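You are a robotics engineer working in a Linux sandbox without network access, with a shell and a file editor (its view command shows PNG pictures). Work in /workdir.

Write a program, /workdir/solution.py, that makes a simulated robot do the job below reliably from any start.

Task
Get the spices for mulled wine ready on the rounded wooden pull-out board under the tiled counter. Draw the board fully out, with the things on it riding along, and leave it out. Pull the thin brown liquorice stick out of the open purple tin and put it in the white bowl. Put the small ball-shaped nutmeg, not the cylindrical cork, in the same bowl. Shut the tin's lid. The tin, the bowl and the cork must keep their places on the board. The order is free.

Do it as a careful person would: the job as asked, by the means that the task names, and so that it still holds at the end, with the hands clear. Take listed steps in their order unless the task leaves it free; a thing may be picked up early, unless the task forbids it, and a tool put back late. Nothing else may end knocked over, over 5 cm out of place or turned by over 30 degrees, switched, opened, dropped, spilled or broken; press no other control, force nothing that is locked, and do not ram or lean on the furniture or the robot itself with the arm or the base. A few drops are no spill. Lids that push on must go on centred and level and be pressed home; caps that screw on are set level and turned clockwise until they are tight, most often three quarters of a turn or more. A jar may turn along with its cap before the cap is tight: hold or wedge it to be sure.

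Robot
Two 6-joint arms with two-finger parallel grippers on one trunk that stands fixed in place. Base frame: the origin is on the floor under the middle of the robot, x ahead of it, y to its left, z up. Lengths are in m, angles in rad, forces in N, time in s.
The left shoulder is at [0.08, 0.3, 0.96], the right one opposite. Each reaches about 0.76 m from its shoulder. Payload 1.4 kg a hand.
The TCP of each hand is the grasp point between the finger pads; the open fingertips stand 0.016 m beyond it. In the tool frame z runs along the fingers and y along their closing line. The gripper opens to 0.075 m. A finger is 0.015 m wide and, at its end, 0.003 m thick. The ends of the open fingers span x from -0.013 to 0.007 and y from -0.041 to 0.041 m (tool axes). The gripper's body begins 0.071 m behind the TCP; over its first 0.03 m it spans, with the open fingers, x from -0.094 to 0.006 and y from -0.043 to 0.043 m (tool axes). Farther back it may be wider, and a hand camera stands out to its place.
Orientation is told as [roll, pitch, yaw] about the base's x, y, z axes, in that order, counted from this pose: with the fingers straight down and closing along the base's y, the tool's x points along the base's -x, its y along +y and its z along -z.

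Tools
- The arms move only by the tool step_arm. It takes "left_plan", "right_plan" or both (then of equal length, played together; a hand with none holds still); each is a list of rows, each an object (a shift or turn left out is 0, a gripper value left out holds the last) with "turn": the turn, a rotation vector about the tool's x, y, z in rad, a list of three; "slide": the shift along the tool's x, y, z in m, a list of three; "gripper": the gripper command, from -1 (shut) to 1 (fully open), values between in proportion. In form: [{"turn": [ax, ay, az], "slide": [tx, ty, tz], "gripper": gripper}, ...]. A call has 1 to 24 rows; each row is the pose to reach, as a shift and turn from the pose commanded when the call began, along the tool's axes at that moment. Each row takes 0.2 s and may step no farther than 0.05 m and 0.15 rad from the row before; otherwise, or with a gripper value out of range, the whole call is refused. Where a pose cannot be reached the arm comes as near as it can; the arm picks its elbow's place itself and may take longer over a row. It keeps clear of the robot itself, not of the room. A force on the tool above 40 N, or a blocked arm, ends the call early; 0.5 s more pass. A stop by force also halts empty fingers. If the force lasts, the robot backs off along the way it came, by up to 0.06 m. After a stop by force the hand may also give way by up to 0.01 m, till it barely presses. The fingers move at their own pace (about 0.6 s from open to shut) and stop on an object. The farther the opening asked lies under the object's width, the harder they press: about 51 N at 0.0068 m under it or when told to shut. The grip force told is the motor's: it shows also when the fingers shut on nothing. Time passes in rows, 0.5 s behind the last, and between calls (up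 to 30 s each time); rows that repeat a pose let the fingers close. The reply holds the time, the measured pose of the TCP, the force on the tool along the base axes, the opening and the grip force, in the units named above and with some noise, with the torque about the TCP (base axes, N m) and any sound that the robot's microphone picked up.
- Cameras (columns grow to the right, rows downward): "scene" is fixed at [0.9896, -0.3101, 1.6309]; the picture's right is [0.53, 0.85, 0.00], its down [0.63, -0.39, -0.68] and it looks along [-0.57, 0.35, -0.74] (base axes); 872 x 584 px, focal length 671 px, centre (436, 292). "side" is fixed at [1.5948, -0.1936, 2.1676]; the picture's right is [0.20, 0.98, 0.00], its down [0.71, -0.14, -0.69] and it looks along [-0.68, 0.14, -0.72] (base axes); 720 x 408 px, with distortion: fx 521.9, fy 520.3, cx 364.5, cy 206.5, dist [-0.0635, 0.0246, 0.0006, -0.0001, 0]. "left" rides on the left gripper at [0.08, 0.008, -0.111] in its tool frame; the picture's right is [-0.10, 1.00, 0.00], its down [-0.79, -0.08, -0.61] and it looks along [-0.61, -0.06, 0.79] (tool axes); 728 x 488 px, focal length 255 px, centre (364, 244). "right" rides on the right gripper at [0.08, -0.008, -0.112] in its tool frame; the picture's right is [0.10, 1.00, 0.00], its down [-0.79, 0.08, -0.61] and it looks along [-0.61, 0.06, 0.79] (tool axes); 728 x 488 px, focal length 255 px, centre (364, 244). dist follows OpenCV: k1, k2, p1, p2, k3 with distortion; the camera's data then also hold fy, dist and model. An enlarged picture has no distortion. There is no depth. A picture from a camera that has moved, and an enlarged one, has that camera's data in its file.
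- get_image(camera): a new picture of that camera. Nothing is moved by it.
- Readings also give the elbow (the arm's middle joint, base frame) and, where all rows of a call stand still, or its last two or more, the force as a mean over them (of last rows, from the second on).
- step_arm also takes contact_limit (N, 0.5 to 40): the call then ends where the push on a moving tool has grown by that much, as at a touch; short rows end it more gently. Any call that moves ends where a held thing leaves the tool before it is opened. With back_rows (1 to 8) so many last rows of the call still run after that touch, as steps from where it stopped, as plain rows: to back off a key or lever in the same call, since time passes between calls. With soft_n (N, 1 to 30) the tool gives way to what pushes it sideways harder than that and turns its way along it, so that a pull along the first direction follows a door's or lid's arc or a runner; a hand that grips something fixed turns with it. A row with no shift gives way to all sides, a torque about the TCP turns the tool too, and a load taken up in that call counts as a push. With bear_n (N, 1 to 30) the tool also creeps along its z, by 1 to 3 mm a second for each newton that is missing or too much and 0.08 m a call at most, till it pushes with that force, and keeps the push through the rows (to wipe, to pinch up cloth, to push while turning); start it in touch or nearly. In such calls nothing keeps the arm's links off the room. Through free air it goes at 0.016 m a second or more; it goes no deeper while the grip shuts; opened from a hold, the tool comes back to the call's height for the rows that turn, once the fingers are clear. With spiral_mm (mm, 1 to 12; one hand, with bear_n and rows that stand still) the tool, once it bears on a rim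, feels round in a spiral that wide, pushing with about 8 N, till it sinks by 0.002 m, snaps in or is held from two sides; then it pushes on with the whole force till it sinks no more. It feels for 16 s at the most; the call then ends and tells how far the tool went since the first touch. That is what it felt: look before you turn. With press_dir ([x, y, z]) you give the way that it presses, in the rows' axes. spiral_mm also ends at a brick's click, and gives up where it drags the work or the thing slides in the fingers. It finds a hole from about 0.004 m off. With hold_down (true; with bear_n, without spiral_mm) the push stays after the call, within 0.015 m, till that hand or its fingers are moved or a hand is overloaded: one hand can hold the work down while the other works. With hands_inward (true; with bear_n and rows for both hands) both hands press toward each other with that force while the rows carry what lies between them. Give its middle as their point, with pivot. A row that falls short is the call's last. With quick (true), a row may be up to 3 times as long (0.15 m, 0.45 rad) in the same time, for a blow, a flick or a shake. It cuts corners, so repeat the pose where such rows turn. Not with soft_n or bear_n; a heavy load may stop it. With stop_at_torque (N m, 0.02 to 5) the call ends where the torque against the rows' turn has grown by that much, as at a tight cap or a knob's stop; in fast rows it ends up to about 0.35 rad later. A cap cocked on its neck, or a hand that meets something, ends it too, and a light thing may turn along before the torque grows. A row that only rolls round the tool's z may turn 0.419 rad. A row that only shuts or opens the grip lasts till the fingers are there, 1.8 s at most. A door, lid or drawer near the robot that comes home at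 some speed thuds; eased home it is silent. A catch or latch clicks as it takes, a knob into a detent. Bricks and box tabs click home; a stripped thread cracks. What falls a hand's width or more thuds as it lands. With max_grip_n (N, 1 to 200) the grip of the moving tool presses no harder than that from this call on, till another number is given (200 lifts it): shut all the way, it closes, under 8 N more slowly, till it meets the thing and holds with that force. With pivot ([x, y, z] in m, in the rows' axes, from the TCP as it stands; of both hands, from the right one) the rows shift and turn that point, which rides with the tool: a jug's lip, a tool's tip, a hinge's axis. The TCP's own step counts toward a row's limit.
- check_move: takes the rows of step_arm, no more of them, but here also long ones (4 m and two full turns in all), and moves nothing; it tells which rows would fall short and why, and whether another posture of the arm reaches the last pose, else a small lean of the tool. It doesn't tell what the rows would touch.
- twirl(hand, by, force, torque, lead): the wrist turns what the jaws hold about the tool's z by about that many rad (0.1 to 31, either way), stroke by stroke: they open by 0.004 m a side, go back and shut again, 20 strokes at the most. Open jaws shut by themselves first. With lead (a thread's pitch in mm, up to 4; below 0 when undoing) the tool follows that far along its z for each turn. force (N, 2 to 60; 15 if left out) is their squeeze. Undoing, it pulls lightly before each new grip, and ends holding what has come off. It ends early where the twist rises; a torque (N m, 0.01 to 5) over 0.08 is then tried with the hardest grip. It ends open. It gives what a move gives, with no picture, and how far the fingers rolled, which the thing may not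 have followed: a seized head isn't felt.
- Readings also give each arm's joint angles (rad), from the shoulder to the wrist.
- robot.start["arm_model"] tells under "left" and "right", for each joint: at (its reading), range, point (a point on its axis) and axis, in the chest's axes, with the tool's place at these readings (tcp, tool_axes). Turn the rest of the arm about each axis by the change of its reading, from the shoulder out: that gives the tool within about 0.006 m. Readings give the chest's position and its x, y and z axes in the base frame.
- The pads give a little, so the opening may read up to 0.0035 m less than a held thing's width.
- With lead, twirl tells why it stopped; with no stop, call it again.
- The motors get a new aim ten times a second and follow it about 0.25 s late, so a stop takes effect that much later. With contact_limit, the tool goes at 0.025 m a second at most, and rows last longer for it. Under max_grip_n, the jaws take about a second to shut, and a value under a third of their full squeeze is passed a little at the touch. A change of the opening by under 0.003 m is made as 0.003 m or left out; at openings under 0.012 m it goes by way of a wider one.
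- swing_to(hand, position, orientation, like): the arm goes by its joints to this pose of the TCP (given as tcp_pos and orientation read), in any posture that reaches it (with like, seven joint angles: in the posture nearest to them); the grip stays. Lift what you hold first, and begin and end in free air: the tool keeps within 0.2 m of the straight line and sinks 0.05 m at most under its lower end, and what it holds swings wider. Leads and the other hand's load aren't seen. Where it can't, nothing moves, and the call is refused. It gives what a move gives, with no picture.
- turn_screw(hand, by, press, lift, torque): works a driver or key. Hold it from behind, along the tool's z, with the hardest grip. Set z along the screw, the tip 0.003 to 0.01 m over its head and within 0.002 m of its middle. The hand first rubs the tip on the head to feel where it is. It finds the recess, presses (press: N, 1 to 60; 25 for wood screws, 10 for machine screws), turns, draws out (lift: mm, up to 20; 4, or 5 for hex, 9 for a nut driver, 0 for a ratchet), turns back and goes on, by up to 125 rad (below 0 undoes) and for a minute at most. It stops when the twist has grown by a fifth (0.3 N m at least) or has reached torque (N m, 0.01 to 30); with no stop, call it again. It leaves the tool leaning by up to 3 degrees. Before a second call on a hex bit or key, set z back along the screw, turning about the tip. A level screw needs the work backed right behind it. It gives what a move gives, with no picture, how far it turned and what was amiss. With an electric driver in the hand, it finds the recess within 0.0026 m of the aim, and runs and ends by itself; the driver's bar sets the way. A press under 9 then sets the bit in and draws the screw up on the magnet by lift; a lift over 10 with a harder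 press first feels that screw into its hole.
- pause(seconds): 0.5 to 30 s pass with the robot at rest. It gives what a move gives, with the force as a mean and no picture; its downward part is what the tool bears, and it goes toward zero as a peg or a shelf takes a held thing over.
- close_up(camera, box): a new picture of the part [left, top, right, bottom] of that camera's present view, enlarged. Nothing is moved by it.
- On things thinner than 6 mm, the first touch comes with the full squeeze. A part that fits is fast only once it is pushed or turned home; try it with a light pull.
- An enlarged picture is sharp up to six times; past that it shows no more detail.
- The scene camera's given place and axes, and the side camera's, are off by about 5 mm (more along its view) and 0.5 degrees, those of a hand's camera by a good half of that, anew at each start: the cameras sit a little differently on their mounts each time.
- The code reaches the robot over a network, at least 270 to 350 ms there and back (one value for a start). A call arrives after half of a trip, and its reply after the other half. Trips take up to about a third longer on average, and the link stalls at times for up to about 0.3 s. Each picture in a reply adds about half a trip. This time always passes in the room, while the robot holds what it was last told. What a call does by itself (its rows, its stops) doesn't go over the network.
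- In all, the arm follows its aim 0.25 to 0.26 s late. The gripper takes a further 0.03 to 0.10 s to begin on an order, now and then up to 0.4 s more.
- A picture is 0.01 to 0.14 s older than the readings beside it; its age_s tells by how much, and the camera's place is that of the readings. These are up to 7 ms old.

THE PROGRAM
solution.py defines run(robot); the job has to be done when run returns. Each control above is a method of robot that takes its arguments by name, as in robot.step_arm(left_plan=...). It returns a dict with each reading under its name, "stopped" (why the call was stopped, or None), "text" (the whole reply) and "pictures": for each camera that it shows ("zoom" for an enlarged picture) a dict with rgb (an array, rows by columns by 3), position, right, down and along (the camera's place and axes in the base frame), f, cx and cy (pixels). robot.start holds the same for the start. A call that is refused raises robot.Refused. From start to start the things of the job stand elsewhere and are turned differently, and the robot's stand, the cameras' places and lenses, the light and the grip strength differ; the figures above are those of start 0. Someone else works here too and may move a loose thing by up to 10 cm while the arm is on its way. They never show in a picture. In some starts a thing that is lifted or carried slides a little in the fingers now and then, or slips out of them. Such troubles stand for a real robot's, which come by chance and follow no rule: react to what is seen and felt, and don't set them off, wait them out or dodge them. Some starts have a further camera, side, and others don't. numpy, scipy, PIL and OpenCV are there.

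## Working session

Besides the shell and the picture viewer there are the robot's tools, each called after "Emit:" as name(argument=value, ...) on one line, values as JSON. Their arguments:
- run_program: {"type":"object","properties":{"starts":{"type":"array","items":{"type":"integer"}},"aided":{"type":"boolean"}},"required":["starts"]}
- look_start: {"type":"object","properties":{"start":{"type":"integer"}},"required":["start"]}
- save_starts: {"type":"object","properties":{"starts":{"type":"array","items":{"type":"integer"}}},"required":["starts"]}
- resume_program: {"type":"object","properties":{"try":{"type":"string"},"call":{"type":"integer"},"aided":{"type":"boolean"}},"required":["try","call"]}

Start 0 reads:
time_s: 0.0
left_tcp_pos: [0.3964, 0.2997, 0.8876]
left_orientation: [0.007, 0.004, -0.009]
left_force: [-0.5, 0.1, -1.6]
left_torque: [-0.03, -0.02, 0.03]
left_gripper_width: 0.075
left_grasp_force: 0.0
left_joint angles: [0.005, 0.464, 0.0, 1.621, 1.059, 1.578, -0.003]
left_elbow: [0.198, 0.2991, 1.1963]
right_tcp_pos: [0.3942, -0.3011, 0.884]
right_orientation: [0.002, 0.014, 0.0]
right_force: [-0.3, -0.5, -0.2]
right_torque: [-0.03, 0.02, 0.01]
right_gripper_width: 0.075
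right_grasp_force: 0.0
right_joint angles: [-0.003, 0.469, 0.0, 1.63, 1.056, 1.569, -0.005]
right_elbow: [0.1991, -0.3008, 1.1951]
chest position: [-0.0002, 0.0002, 0.9598]
chest axes: [[1.0, 0.0, 0.0], [0.0, 1.0, 0.0], [0.0, 0.0, 1.0]]
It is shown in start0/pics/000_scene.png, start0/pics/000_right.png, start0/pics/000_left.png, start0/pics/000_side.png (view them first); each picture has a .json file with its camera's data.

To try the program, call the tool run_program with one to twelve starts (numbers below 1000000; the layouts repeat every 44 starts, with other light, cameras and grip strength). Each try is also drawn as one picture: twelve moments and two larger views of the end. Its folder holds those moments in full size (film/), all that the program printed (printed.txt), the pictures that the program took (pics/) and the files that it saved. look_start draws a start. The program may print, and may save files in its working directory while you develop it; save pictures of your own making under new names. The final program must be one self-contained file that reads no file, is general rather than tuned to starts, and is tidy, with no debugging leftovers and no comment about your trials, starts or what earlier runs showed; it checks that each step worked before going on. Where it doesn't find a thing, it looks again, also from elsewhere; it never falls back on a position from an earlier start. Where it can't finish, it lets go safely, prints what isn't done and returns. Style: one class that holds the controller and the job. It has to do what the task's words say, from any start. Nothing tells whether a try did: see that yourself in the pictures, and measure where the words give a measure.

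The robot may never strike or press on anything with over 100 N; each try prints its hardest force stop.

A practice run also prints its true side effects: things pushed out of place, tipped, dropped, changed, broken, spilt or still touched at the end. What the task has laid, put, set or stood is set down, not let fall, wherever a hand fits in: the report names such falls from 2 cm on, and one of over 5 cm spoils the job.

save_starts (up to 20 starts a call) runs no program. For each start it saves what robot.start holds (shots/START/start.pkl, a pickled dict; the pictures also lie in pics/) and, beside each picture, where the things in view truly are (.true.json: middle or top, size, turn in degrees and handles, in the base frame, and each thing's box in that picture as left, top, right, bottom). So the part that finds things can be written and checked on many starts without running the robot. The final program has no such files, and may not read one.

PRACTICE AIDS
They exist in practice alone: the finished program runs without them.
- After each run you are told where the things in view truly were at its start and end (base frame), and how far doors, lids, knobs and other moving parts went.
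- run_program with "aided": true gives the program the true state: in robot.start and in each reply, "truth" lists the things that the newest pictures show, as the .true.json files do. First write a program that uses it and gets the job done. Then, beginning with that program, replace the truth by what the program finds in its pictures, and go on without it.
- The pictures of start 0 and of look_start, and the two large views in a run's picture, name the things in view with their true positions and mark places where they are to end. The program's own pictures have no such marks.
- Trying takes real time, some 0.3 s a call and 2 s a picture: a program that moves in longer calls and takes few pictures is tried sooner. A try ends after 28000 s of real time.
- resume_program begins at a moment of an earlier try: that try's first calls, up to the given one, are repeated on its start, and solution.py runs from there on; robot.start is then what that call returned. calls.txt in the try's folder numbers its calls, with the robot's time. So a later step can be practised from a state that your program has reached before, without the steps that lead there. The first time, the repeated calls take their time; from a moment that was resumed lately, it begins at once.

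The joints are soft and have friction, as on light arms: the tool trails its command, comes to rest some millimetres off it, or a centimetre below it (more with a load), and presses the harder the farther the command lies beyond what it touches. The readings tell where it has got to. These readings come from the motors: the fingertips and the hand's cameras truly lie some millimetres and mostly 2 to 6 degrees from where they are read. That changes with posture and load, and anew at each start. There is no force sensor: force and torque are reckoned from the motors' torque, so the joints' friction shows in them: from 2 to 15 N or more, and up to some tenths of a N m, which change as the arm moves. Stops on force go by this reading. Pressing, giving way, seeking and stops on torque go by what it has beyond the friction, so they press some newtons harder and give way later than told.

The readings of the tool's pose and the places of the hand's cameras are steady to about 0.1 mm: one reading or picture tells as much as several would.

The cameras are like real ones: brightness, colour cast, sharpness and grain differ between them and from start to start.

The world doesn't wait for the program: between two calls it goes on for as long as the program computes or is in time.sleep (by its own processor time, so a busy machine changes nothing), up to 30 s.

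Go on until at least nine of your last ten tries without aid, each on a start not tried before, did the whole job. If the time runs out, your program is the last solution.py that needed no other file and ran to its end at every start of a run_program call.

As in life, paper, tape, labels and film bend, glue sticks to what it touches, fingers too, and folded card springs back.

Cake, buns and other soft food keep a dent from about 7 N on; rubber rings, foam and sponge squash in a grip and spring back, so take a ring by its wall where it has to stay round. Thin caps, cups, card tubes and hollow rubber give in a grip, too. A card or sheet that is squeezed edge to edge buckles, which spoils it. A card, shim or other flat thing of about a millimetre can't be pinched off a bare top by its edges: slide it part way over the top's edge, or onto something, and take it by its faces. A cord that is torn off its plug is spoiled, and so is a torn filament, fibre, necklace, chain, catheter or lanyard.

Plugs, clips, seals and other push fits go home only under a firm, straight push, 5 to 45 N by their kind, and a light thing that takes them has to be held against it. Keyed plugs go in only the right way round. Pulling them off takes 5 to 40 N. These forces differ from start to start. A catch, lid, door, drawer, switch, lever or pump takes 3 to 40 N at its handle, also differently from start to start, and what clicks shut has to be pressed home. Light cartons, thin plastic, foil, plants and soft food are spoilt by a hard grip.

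```bash
cd /workdir; ls -laR . | head -50; cat start0/pics/*.json; nproc; free -g; python3 -c "import numpy, scipy, cv2, PIL; print(numpy.__version__, scipy.__version__, cv2.__version__, PIL.__version__)"; pip list 2>/dev/null
```

```text
.:
total 16
drwxr-xr-x  4 agent agent 4096 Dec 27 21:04 .
drwxr-xr-x 22 root  root  4096 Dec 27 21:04 ..
drwxr-xr-x  2 agent agent 4096 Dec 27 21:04 pics
drwxr-xr-x  3 agent agent 4096 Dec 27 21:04 start0

./pics:
total 8
drwxr-xr-x 2 agent agent 4096 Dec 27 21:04 .
drwxr-xr-x 4 agent agent 4096 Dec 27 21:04 ..

./start0:
total 12
drwxr-xr-x 3 agent agent 4096 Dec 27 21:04 .
drwxr-xr-x 4 agent agent 4096 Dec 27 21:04 ..
drwxr-xr-x 2 agent agent 4096 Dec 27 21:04 pics

./start0/pics:
total 2448
drwxr-xr-x 2 agent agent   4096 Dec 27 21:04 .
drwxr-xr-x 3 agent agent   4096 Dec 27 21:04 ..
-rw-r--r-- 1 agent agent    199 Jan  1  1970 000_left.json
-rw-r--r-- 1 agent agent 577620 Jan  1  1970 000_left.png
-rw-r--r-- 1 agent agent    195 Jan  1  1970 000_right.json
-rw-r--r-- 1 agent agent 592363 Jan  1  1970 000_right.png
-rw-r--r-- 1 agent agent    197 Jan  1  1970 000_scene.json
-rw-r--r-- 1 agent agent 785223 Jan  1  1970 000_scene.png
-rw-r--r-- 1 agent agent    277 Jan  1  1970 000_side.json
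-rw-r--r-- 1 agent agent 518660 Jan  1  1970 000_side.png
{"position": [0.3178, 0.3086, 0.9992], "right": [0.1054, 0.9944, 0.0047], "down": [0.7889, -0.0866, 0.6084], "along": [0.6055, -0.0605, -0.7936], "f": 254.9, "cx": 364.0, "cy": 244.0, "age_s": 0.116}{"position": [0.3156, -0.3098, 0.997], "right": [-0.0986, 0.9952, 0.003], "down": [0.7952, 0.077, 0.6014], "along": [0.5983, 0.0617, -0.799], "f": 254.9, "cx": 364.0, "cy": 244.0, "age_s": 0.109}{"position": [0.9896, -0.3101, 1.6309], "right": [0.5257, 0.8507, 0.0], "down": [0.6276, -0.3878, -0.675], "along": [-0.5742, 0.3548, -0.7378], "f": 670.9, "cx": 436.0, "cy": 292.0, "age_s": 0.099}{"position": [1.5948, -0.1936, 2.1676], "right": [0.1961, 0.9806, 0.0], "down": [0.7105, -0.1421, -0.6892], "along": [-0.6758, 0.1351, -0.7246], "f": 521.9, "cx": 364.5, "cy": 206.5, "fy": 520.3, "dist": [-0.0635, 0.0246, 0.0006, -0.0001, 0], "model": "radial", "age_s": 0.097}2
               total        used        free      shared  buff/cache   available
Mem:               3           0           3           0           0           3
Swap:              0           0           0
2.3.5 1.16.1 4.12.0 12.3.0
```

View /workdir/start0/pics/000_scene.png

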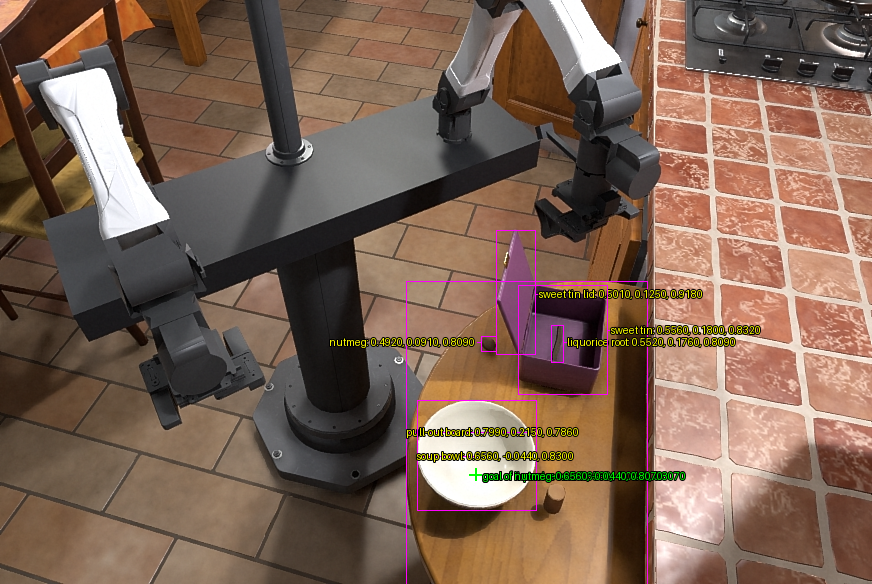

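View /workdir/start0/pics/000_right.png

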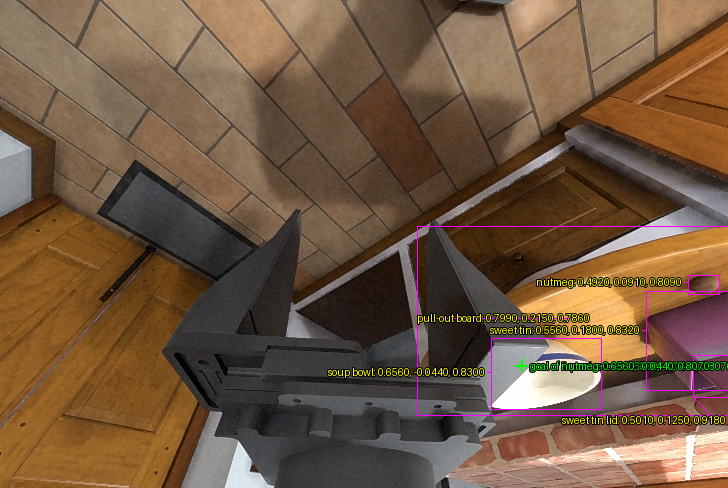

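View /workdir/start0/pics/000_left.png

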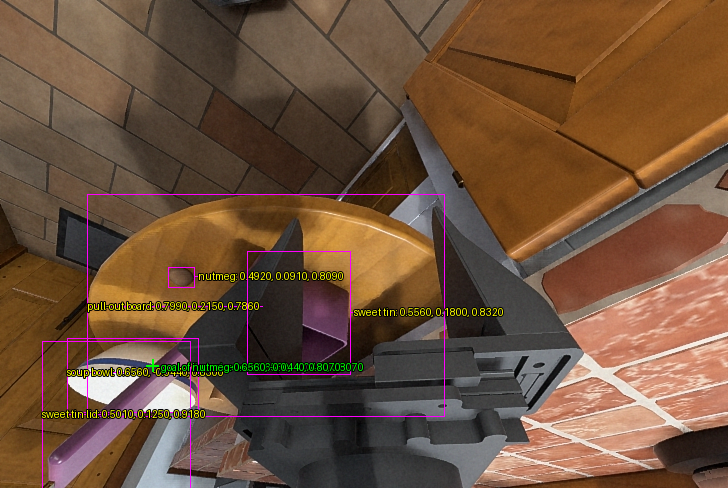

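View /workdir/start0/pics/000_side.png

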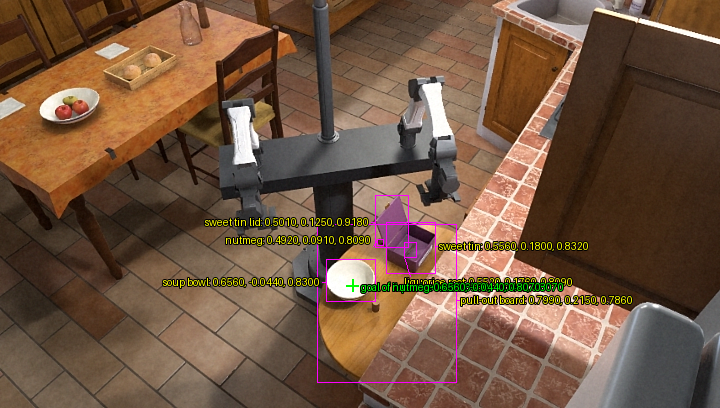

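Emit:
save_starts(starts=[0,1,2,3,4,5,6,7,8,9,10,11,12,13,14,15,16,17,18,19])

```text
shots/0: start.pkl, pics/000_scene.true.json, pics/000_right.true.json, pics/000_left.true.json, pics/000_side.true.json
shots/1: start.pkl, pics/000_scene.true.json, pics/000_right.true.json, pics/000_left.true.json, pics/000_side.true.json
shots/2: start.pkl, pics/000_scene.true.json, pics/000_right.true.json, pics/000_left.true.json, pics/000_side.true.json
shots/3: start.pkl, pics/000_scene.true.json, pics/000_right.true.json, pics/000_left.true.json, pics/000_side.true.json
shots/4: start.pkl, pics/000_scene.true.json, pics/000_right.true.json, pics/000_left.true.json, pics/000_side.true.json
shots/5: start.pkl, pics/000_scene.true.json, pics/000_right.true.json, pics/000_left.true.json, pics/000_side.true.json
shots/6: start.pkl, pics/000_scene.true.json, pics/000_right.true.json, pics/000_left.true.json, pics/000_side.true.json
shots/7: start.pkl, pics/000_scene.true.json, pics/000_right.true.json, pics/000_left.true.json, pics/000_side.true.json
shots/8: start.pkl, pics/000_scene.true.json, pics/000_right.true.json, pics/000_left.true.json, pics/000_side.true.json
shots/9: start.pkl, pics/000_scene.true.json, pics/000_right.true.json, pics/000_left.true.json, pics/000_side.true.json
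shots/10: start.pkl, pics/000_scene.true.json, pics/000_right.true.json, pics/000_left.true.json, pics/000_side.true.json
shots/11: start.pkl, pics/000_scene.true.json, pics/000_right.true.json, pics/000_left.true.json, pics/000_side.true.json
shots/12: start.pkl, pics/000_scene.true.json, pics/000_right.true.json, pics/000_left.true.json, pics/000_side.true.json
shots/13: start.pkl, pics/000_scene.true.json, pics/000_right.true.json, pics/000_left.true.json, pics/000_side.true.json
shots/14: start.pkl, pics/000_scene.true.json, pics/000_right.true.json, pics/000_left.true.json, pics/000_side.true.json
shots/15: start.pkl, pics/000_scene.true.json, pics/000_right.true.json, pics/000_left.true.json, pics/000_side.true.json
shots/16: start.pkl, pics/000_scene.true.json, pics/000_right.true.json, pics/000_left.true.json, pics/000_side.true.json
shots/17: start.pkl, pics/000_scene.true.json, pics/000_right.true.json, pics/000_left.true.json, pics/000_side.true.json
shots/18: start.pkl, pics/000_scene.true.json, pics/000_right.true.json, pics/000_left.true.json, pics/000_side.true.json
shots/19: start.pkl, pics/000_scene.true.json, pics/000_right.true.json, pics/000_left.true.json, pics/000_side.true.json
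```

Emit:
look_start(start=1)

```text
time_s: 0.0
left_tcp_pos: [0.3976, 0.2995, 0.8852]
left_orientation: [0.007, -0.002, -0.009]
left_force: [0.1, -0.4, -0.2]
left_torque: [-0.01, 0.0, 0.01]
left_gripper_width: 0.0749
left_grasp_force: 0.1
left_joint angles: [0.005, 0.468, 0.0, 1.625, 1.047, 1.578, -0.003]
left_elbow: [0.1991, 0.299, 1.1959]
right_tcp_pos: [0.3979, -0.3032, 0.8845]
right_orientation: [-0.007, -0.003, 0.0]
right_force: [0.6, -0.1, 0.7]
right_torque: [0.0, 0.04, 0.03]
right_gripper_width: 0.0749
right_grasp_force: 0.0
right_joint angles: [-0.005, 0.468, 0.0, 1.628, 1.042, 1.578, -0.005]
right_elbow: [0.199, -0.3009, 1.196]
chest position: [-0.0, 0.0001, 0.9599]
chest axes: [[1.0, 0.0, 0.0], [0.0, 1.0, 0.0], [0.0, 0.0, 1.0]]
pictures: runs/002_start1/pics/000_scene.png, runs/002_start1/pics/000_right.png, runs/002_start1/pics/000_left.png, runs/002_start1/pics/000_side.png
```

```bash
cd /workdir; ls shots/0 shots/0/pics; cat shots/0/pics/000_scene.true.json; echo; cat shots/1/pics/000_scene.true.json; echo; python3 -c "
import pickle
d=pickle.load(open('shots/0/start.pkl','rb'))
for k,v in d.items():
    if k=='pictures':
        for c,p in v.items(): print(c,{kk:(vv if kk!='rgb' else vv.shape) for kk,vv in p.items()})
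    else: print(k,repr(v))
"
```

```text
shots/0:
pics
start.pkl

shots/0/pics:
000_left.json
000_left.png
000_left.true.json
000_right.json
000_right.png
000_right.true.json
000_scene.json
000_scene.png
000_scene.true.json
000_side.json
000_side.png
000_side.true.json
{"time_s": 0.0, "things": [{"name": "pull-out board", "centre": [0.799, 0.215, 0.786], "handles": [[0.529, -0.055, 0.786]], "moves": "slides", "axis": [-0.71, -0.71, 0.0], "now": 0.05, "shut_open": [0.0, 0.2], "box": [406, 281, 647, 584]}, {"name": "liquorice root", "centre": [0.552, 0.176, 0.809], "size": [0.085, 0.01, 0.01], "yaw": -45.0, "tilt": 0, "foot_top_z": [0.804, 0.814], "box": [551, 325, 563, 362]}, {"name": "soup bowl", "centre": [0.656, -0.044, 0.83], "size": [0.15, 0.143, 0.061], "yaw": -140.0, "tilt": 0, "foot_top_z": [0.8, 0.861], "box": [417, 400, 536, 510]}, {"name": "nutmeg", "centre": [0.492, 0.091, 0.809], "size": [0.026, 0.02, 0.019], "yaw": -161.0, "tilt": 14, "foot_top_z": [0.797, 0.822], "box": [481, 336, 496, 351]}, {"name": "sweet tin lid", "centre": [0.501, 0.125, 0.918], "handles": [[0.487, 0.11, 0.975]], "moves": "turns", "axis": [0.71, -0.71, 0.0], "pivot": [0.516, 0.14, 0.866], "now": 110.0, "shut_open": [0.0, 110.0], "box": [496, 230, 535, 354]}, {"name": "sweet tin", "centre": [0.556, 0.18, 0.832], "size": [0.14, 0.11, 0.064], "yaw": 135.0, "tilt": 0, "foot_top_z": [0.8, 0.864], "box": [518, 285, 607, 394]}]}
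{"time_s": 0.0, "things": [{"name": "pull-out board", "centre": [0.869, 0.215, 0.786], "handles": [[0.6, -0.055, 0.786]], "moves": "slides", "axis": [-0.71, -0.71, 0.0], "now": 0.05, "shut_open": [0.0, 0.2], "box": [384, 302, 672, 584]}, {"name": "liquorice root", "centre": [0.677, 0.122, 0.809], "size": [0.085, 0.01, 0.01], "yaw": -45.0, "tilt": 0, "foot_top_z": [0.804, 0.814], "box": [546, 386, 564, 430]}, {"name": "soup bowl", "centre": [0.716, -0.037, 0.83], "size": [0.15, 0.143, 0.061], "yaw": -45.0, "tilt": 0, "foot_top_z": [0.8, 0.861], "box": [396, 406, 525, 521]}, {"name": "nutmeg", "centre": [0.61, 0.026, 0.809], "size": [0.026, 0.02, 0.019], "yaw": -13.0, "tilt": 14, "foot_top_z": [0.797, 0.822], "box": [460, 390, 474, 406]}, {"name": "sweet tin lid", "centre": [0.626, 0.07, 0.918], "handles": [[0.612, 0.056, 0.975]], "moves": "turns", "axis": [0.71, -0.71, 0.0], "pivot": [0.641, 0.086, 0.866], "now": 110.0, "shut_open": [0.0, 110.0], "box": [475, 273, 534, 416]}, {"name": "sweet tin", "centre": [0.681, 0.125, 0.832], "size": [0.14, 0.11, 0.064], "yaw": 135.0, "tilt": 0, "foot_top_z": [0.8, 0.864], "box": [507, 339, 615, 470]}]}
stopped None
text 'time_s: 0.0\nleft_tcp_pos: [0.3964, 0.2997, 0.8876]\nleft_orientation: [0.007, 0.004, -0.009]\nleft_force: [-0.5, 0.1, -1.6]\nleft_torque: [-0.03, -0.02, 0.03]\nleft_gripper_width: 0.075\nleft_grasp_force: 0.0\nleft_joint angles: [0.005, 0.464, 0.0, 1.621, 1.059, 1.578, -0.003]\nleft_elbow: [0.198, 0.2991, 1.1963]\nright_tcp_pos: [0.3942, -0.3011, 0.884]\nright_orientation: [0.002, 0.014, 0.0]\nright_force: [-0.3, -0.5, -0.2]\nright_torque: [-0.03, 0.02, 0.01]\nright_gripper_width: 0.075\nright_grasp_force: 0.0\nright_joint angles: [-0.003, 0.469, 0.0, 1.63, 1.056, 1.569, -0.005]\nright_elbow: [0.1991, -0.3008, 1.1951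]\nchest position: [-0.0002, 0.0002, 0.9598]\nchest axes: [[1.0, 0.0, 0.0], [0.0, 1.0, 0.0], [0.0, 0.0, 1.0]]'
time_s 0.0
left_tcp_pos [0.3964, 0.2997, 0.8876]
left_orientation [0.007, 0.004, -0.009]
left_force [-0.5, 0.1, -1.6]
left_torque [-0.03, -0.02, 0.03]
left_gripper_width 0.075
left_grasp_force 0.0
left_joint angles [0.005, 0.464, 0.0, 1.621, 1.059, 1.578, -0.003]
left_elbow [0.198, 0.2991, 1.1963]
right_tcp_pos [0.3942, -0.3011, 0.884]
right_orientation [0.002, 0.014, 0.0]
right_force [-0.3, -0.5, -0.2]
right_torque [-0.03, 0.02, 0.01]
right_gripper_width 0.075
right_grasp_force 0.0
right_joint angles [-0.003, 0.469, 0.0, 1.63, 1.056, 1.569, -0.005]
right_elbow [0.1991, -0.3008, 1.1951]
chest position [-0.0002, 0.0002, 0.9598]
chest axes [[1.0, 0.0, 0.0], [0.0, 1.0, 0.0], [0.0, 0.0, 1.0]]
scene {'position': array([ 0.9896, -0.3101,  1.6309]), 'right': array([0.5257, 0.8507, 0.    ]), 'down': array([ 0.6276, -0.3878, -0.675 ]), 'along': array([-0.5742,  0.3548, -0.7378]), 'f': 670.9, 'cx': 436.0, 'cy': 292.0, 'age_s': 0.099, 'rgb': (584, 872, 3)}
right {'position': array([ 0.3156, -0.3098,  0.997 ]), 'right': array([-0.0986,  0.9952,  0.003 ]), 'down': array([0.7952, 0.077 , 0.6014]), 'along': array([ 0.5983,  0.0617, -0.799 ]), 'f': 254.9, 'cx': 364.0, 'cy': 244.0, 'age_s': 0.109, 'rgb': (488, 728, 3)}
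left {'position': array([0.3178, 0.3086, 0.9992]), 'right': array([0.1054, 0.9944, 0.0047]), 'down': array([ 0.7889, -0.0866,  0.6084]), 'along': array([ 0.6055, -0.0605, -0.7936]), 'f': 254.9, 'cx': 364.0, 'cy': 244.0, 'age_s': 0.116, 'rgb': (488, 728, 3)}
side {'position': array([ 1.5948, -0.1936,  2.1676]), 'right': array([0.1961, 0.9806, 0.    ]), 'down': array([ 0.7105, -0.1421, -0.6892]), 'along': array([-0.6758,  0.1351, -0.7246]), 'f': 521.9, 'cx': 364.5, 'cy': 206.5, 'fy': 520.3, 'dist': array([-0.0635,  0.0246,  0.0006, -0.0001,  0.    ]), 'model': 'radial', 'age_s': 0.097, 'rgb': (408, 720, 3)}
arm_model {'left': {'at': [0.00454, 0.46426, 0.0, 1.62106, 1.05959, 1.5769, -0.00384], 'range': [[-2.58309, 3.01942], [-1.53589, 2.05949], [0.0, 0.0], [0.03491, 3.05433], [-1.53589, 1.53589], [0.03491, 3.10669], [-2.05949, 2.05949]], 'point': [[0.06, 0.3, -0.0409], [0.08, 0.2999, 0.0], [0.08, 0.2999, 0.0], [0.1982, 0.2994, 0.2361], [0.441, 0.2983, 0.1677], [0.4803, 0.2981, 0.0936], [0.4406, 0.2985, 0.0584]], 'axis': [[0.0, 0.0, -1.0], [0.0045, 1.0, 0.0], [0.0, 0.0, 0.0], [0.0045, 1.0, 0.0], [0.0045, 1.0, 0.0], [1.0, -0.0045, -0.0034], [0.0034, -0.0062, 1.0]], 'slides': [False, False, False, False, False, False, False], 'tcp': [0.3962, 0.2997, -0.0724], 'tool_axes': [[-1.0, 0.0084, 0.0034], [0.0084, 0.9999, 0.0062], [-0.0034, 0.0062, -1.0]]}, 'right': {'at': [-0.00384, 0.46949, 0.0, 1.62944, 1.0561, 1.56818, -0.00471], 'range': [[-2.58309, 3.01942], [-1.53589, 2.05949], [0.0, 0.0], [0.03491, 3.05433], [-1.53589, 1.53589], [0.03491, 3.10669], [-2.05949, 2.05949]], 'point': [[0.06, -0.3, -0.0409], [0.08, -0.3001, 0.0], [0.08, -0.3001, 0.0], [0.1994, -0.3005, 0.2354], [0.4413, -0.3014, 0.1638], [0.4798, -0.3016, 0.0893], [0.4398, -0.3014, 0.0546]], 'axis': [[0.0, 0.0, 1.0],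 [0.0038, 1.0, 0.0], [0.0, 0.0, 0.0], [0.0038, 1.0, 0.0], [0.0038, 1.0, 0.0], [-0.9999, 0.0038, 0.0133], [-0.0133, 0.0026, -0.9999]], 'slides': [False, False, False, False, False, False, False], 'tcp': [0.3941, -0.3011, -0.0759], 'tool_axes': [[-0.9999, -0.0008, 0.0133], [-0.0008, 1.0, 0.0026], [-0.0133, 0.0026, -0.9999]]}}
```

Emit:
save_starts(starts=[20,21,22,23,24,25,26,27,28,29,30,31])

```text
shots/20: start.pkl, pics/000_scene.true.json, pics/000_right.true.json, pics/000_left.true.json, pics/000_side.true.json
shots/21: start.pkl, pics/000_scene.true.json, pics/000_right.true.json, pics/000_left.true.json, pics/000_side.true.json
shots/22: start.pkl, pics/000_scene.true.json, pics/000_right.true.json, pics/000_left.true.json, pics/000_side.true.json
shots/23: start.pkl, pics/000_scene.true.json, pics/000_right.true.json, pics/000_left.true.json, pics/000_side.true.json
shots/24: start.pkl, pics/000_scene.true.json, pics/000_right.true.json, pics/000_left.true.json, pics/000_side.true.json
shots/25: start.pkl, pics/000_scene.true.json, pics/000_right.true.json, pics/000_left.true.json, pics/000_side.true.json
shots/26: start.pkl, pics/000_scene.true.json, pics/000_right.true.json, pics/000_left.true.json, pics/000_side.true.json
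shots/27: start.pkl, pics/000_scene.true.json, pics/000_right.true.json, pics/000_left.true.json, pics/000_side.true.json
shots/28: start.pkl, pics/000_scene.true.json, pics/000_right.true.json, pics/000_left.true.json, pics/000_side.true.json
shots/29: start.pkl, pics/000_scene.true.json, pics/000_right.true.json, pics/000_left.true.json, pics/000_side.true.json
shots/30: start.pkl, pics/000_scene.true.json, pics/000_right.true.json, pics/000_left.true.json, pics/000_side.true.json
shots/31: start.pkl, pics/000_scene.true.json, pics/000_right.true.json, pics/000_left.true.json, pics/000_side.true.json
```

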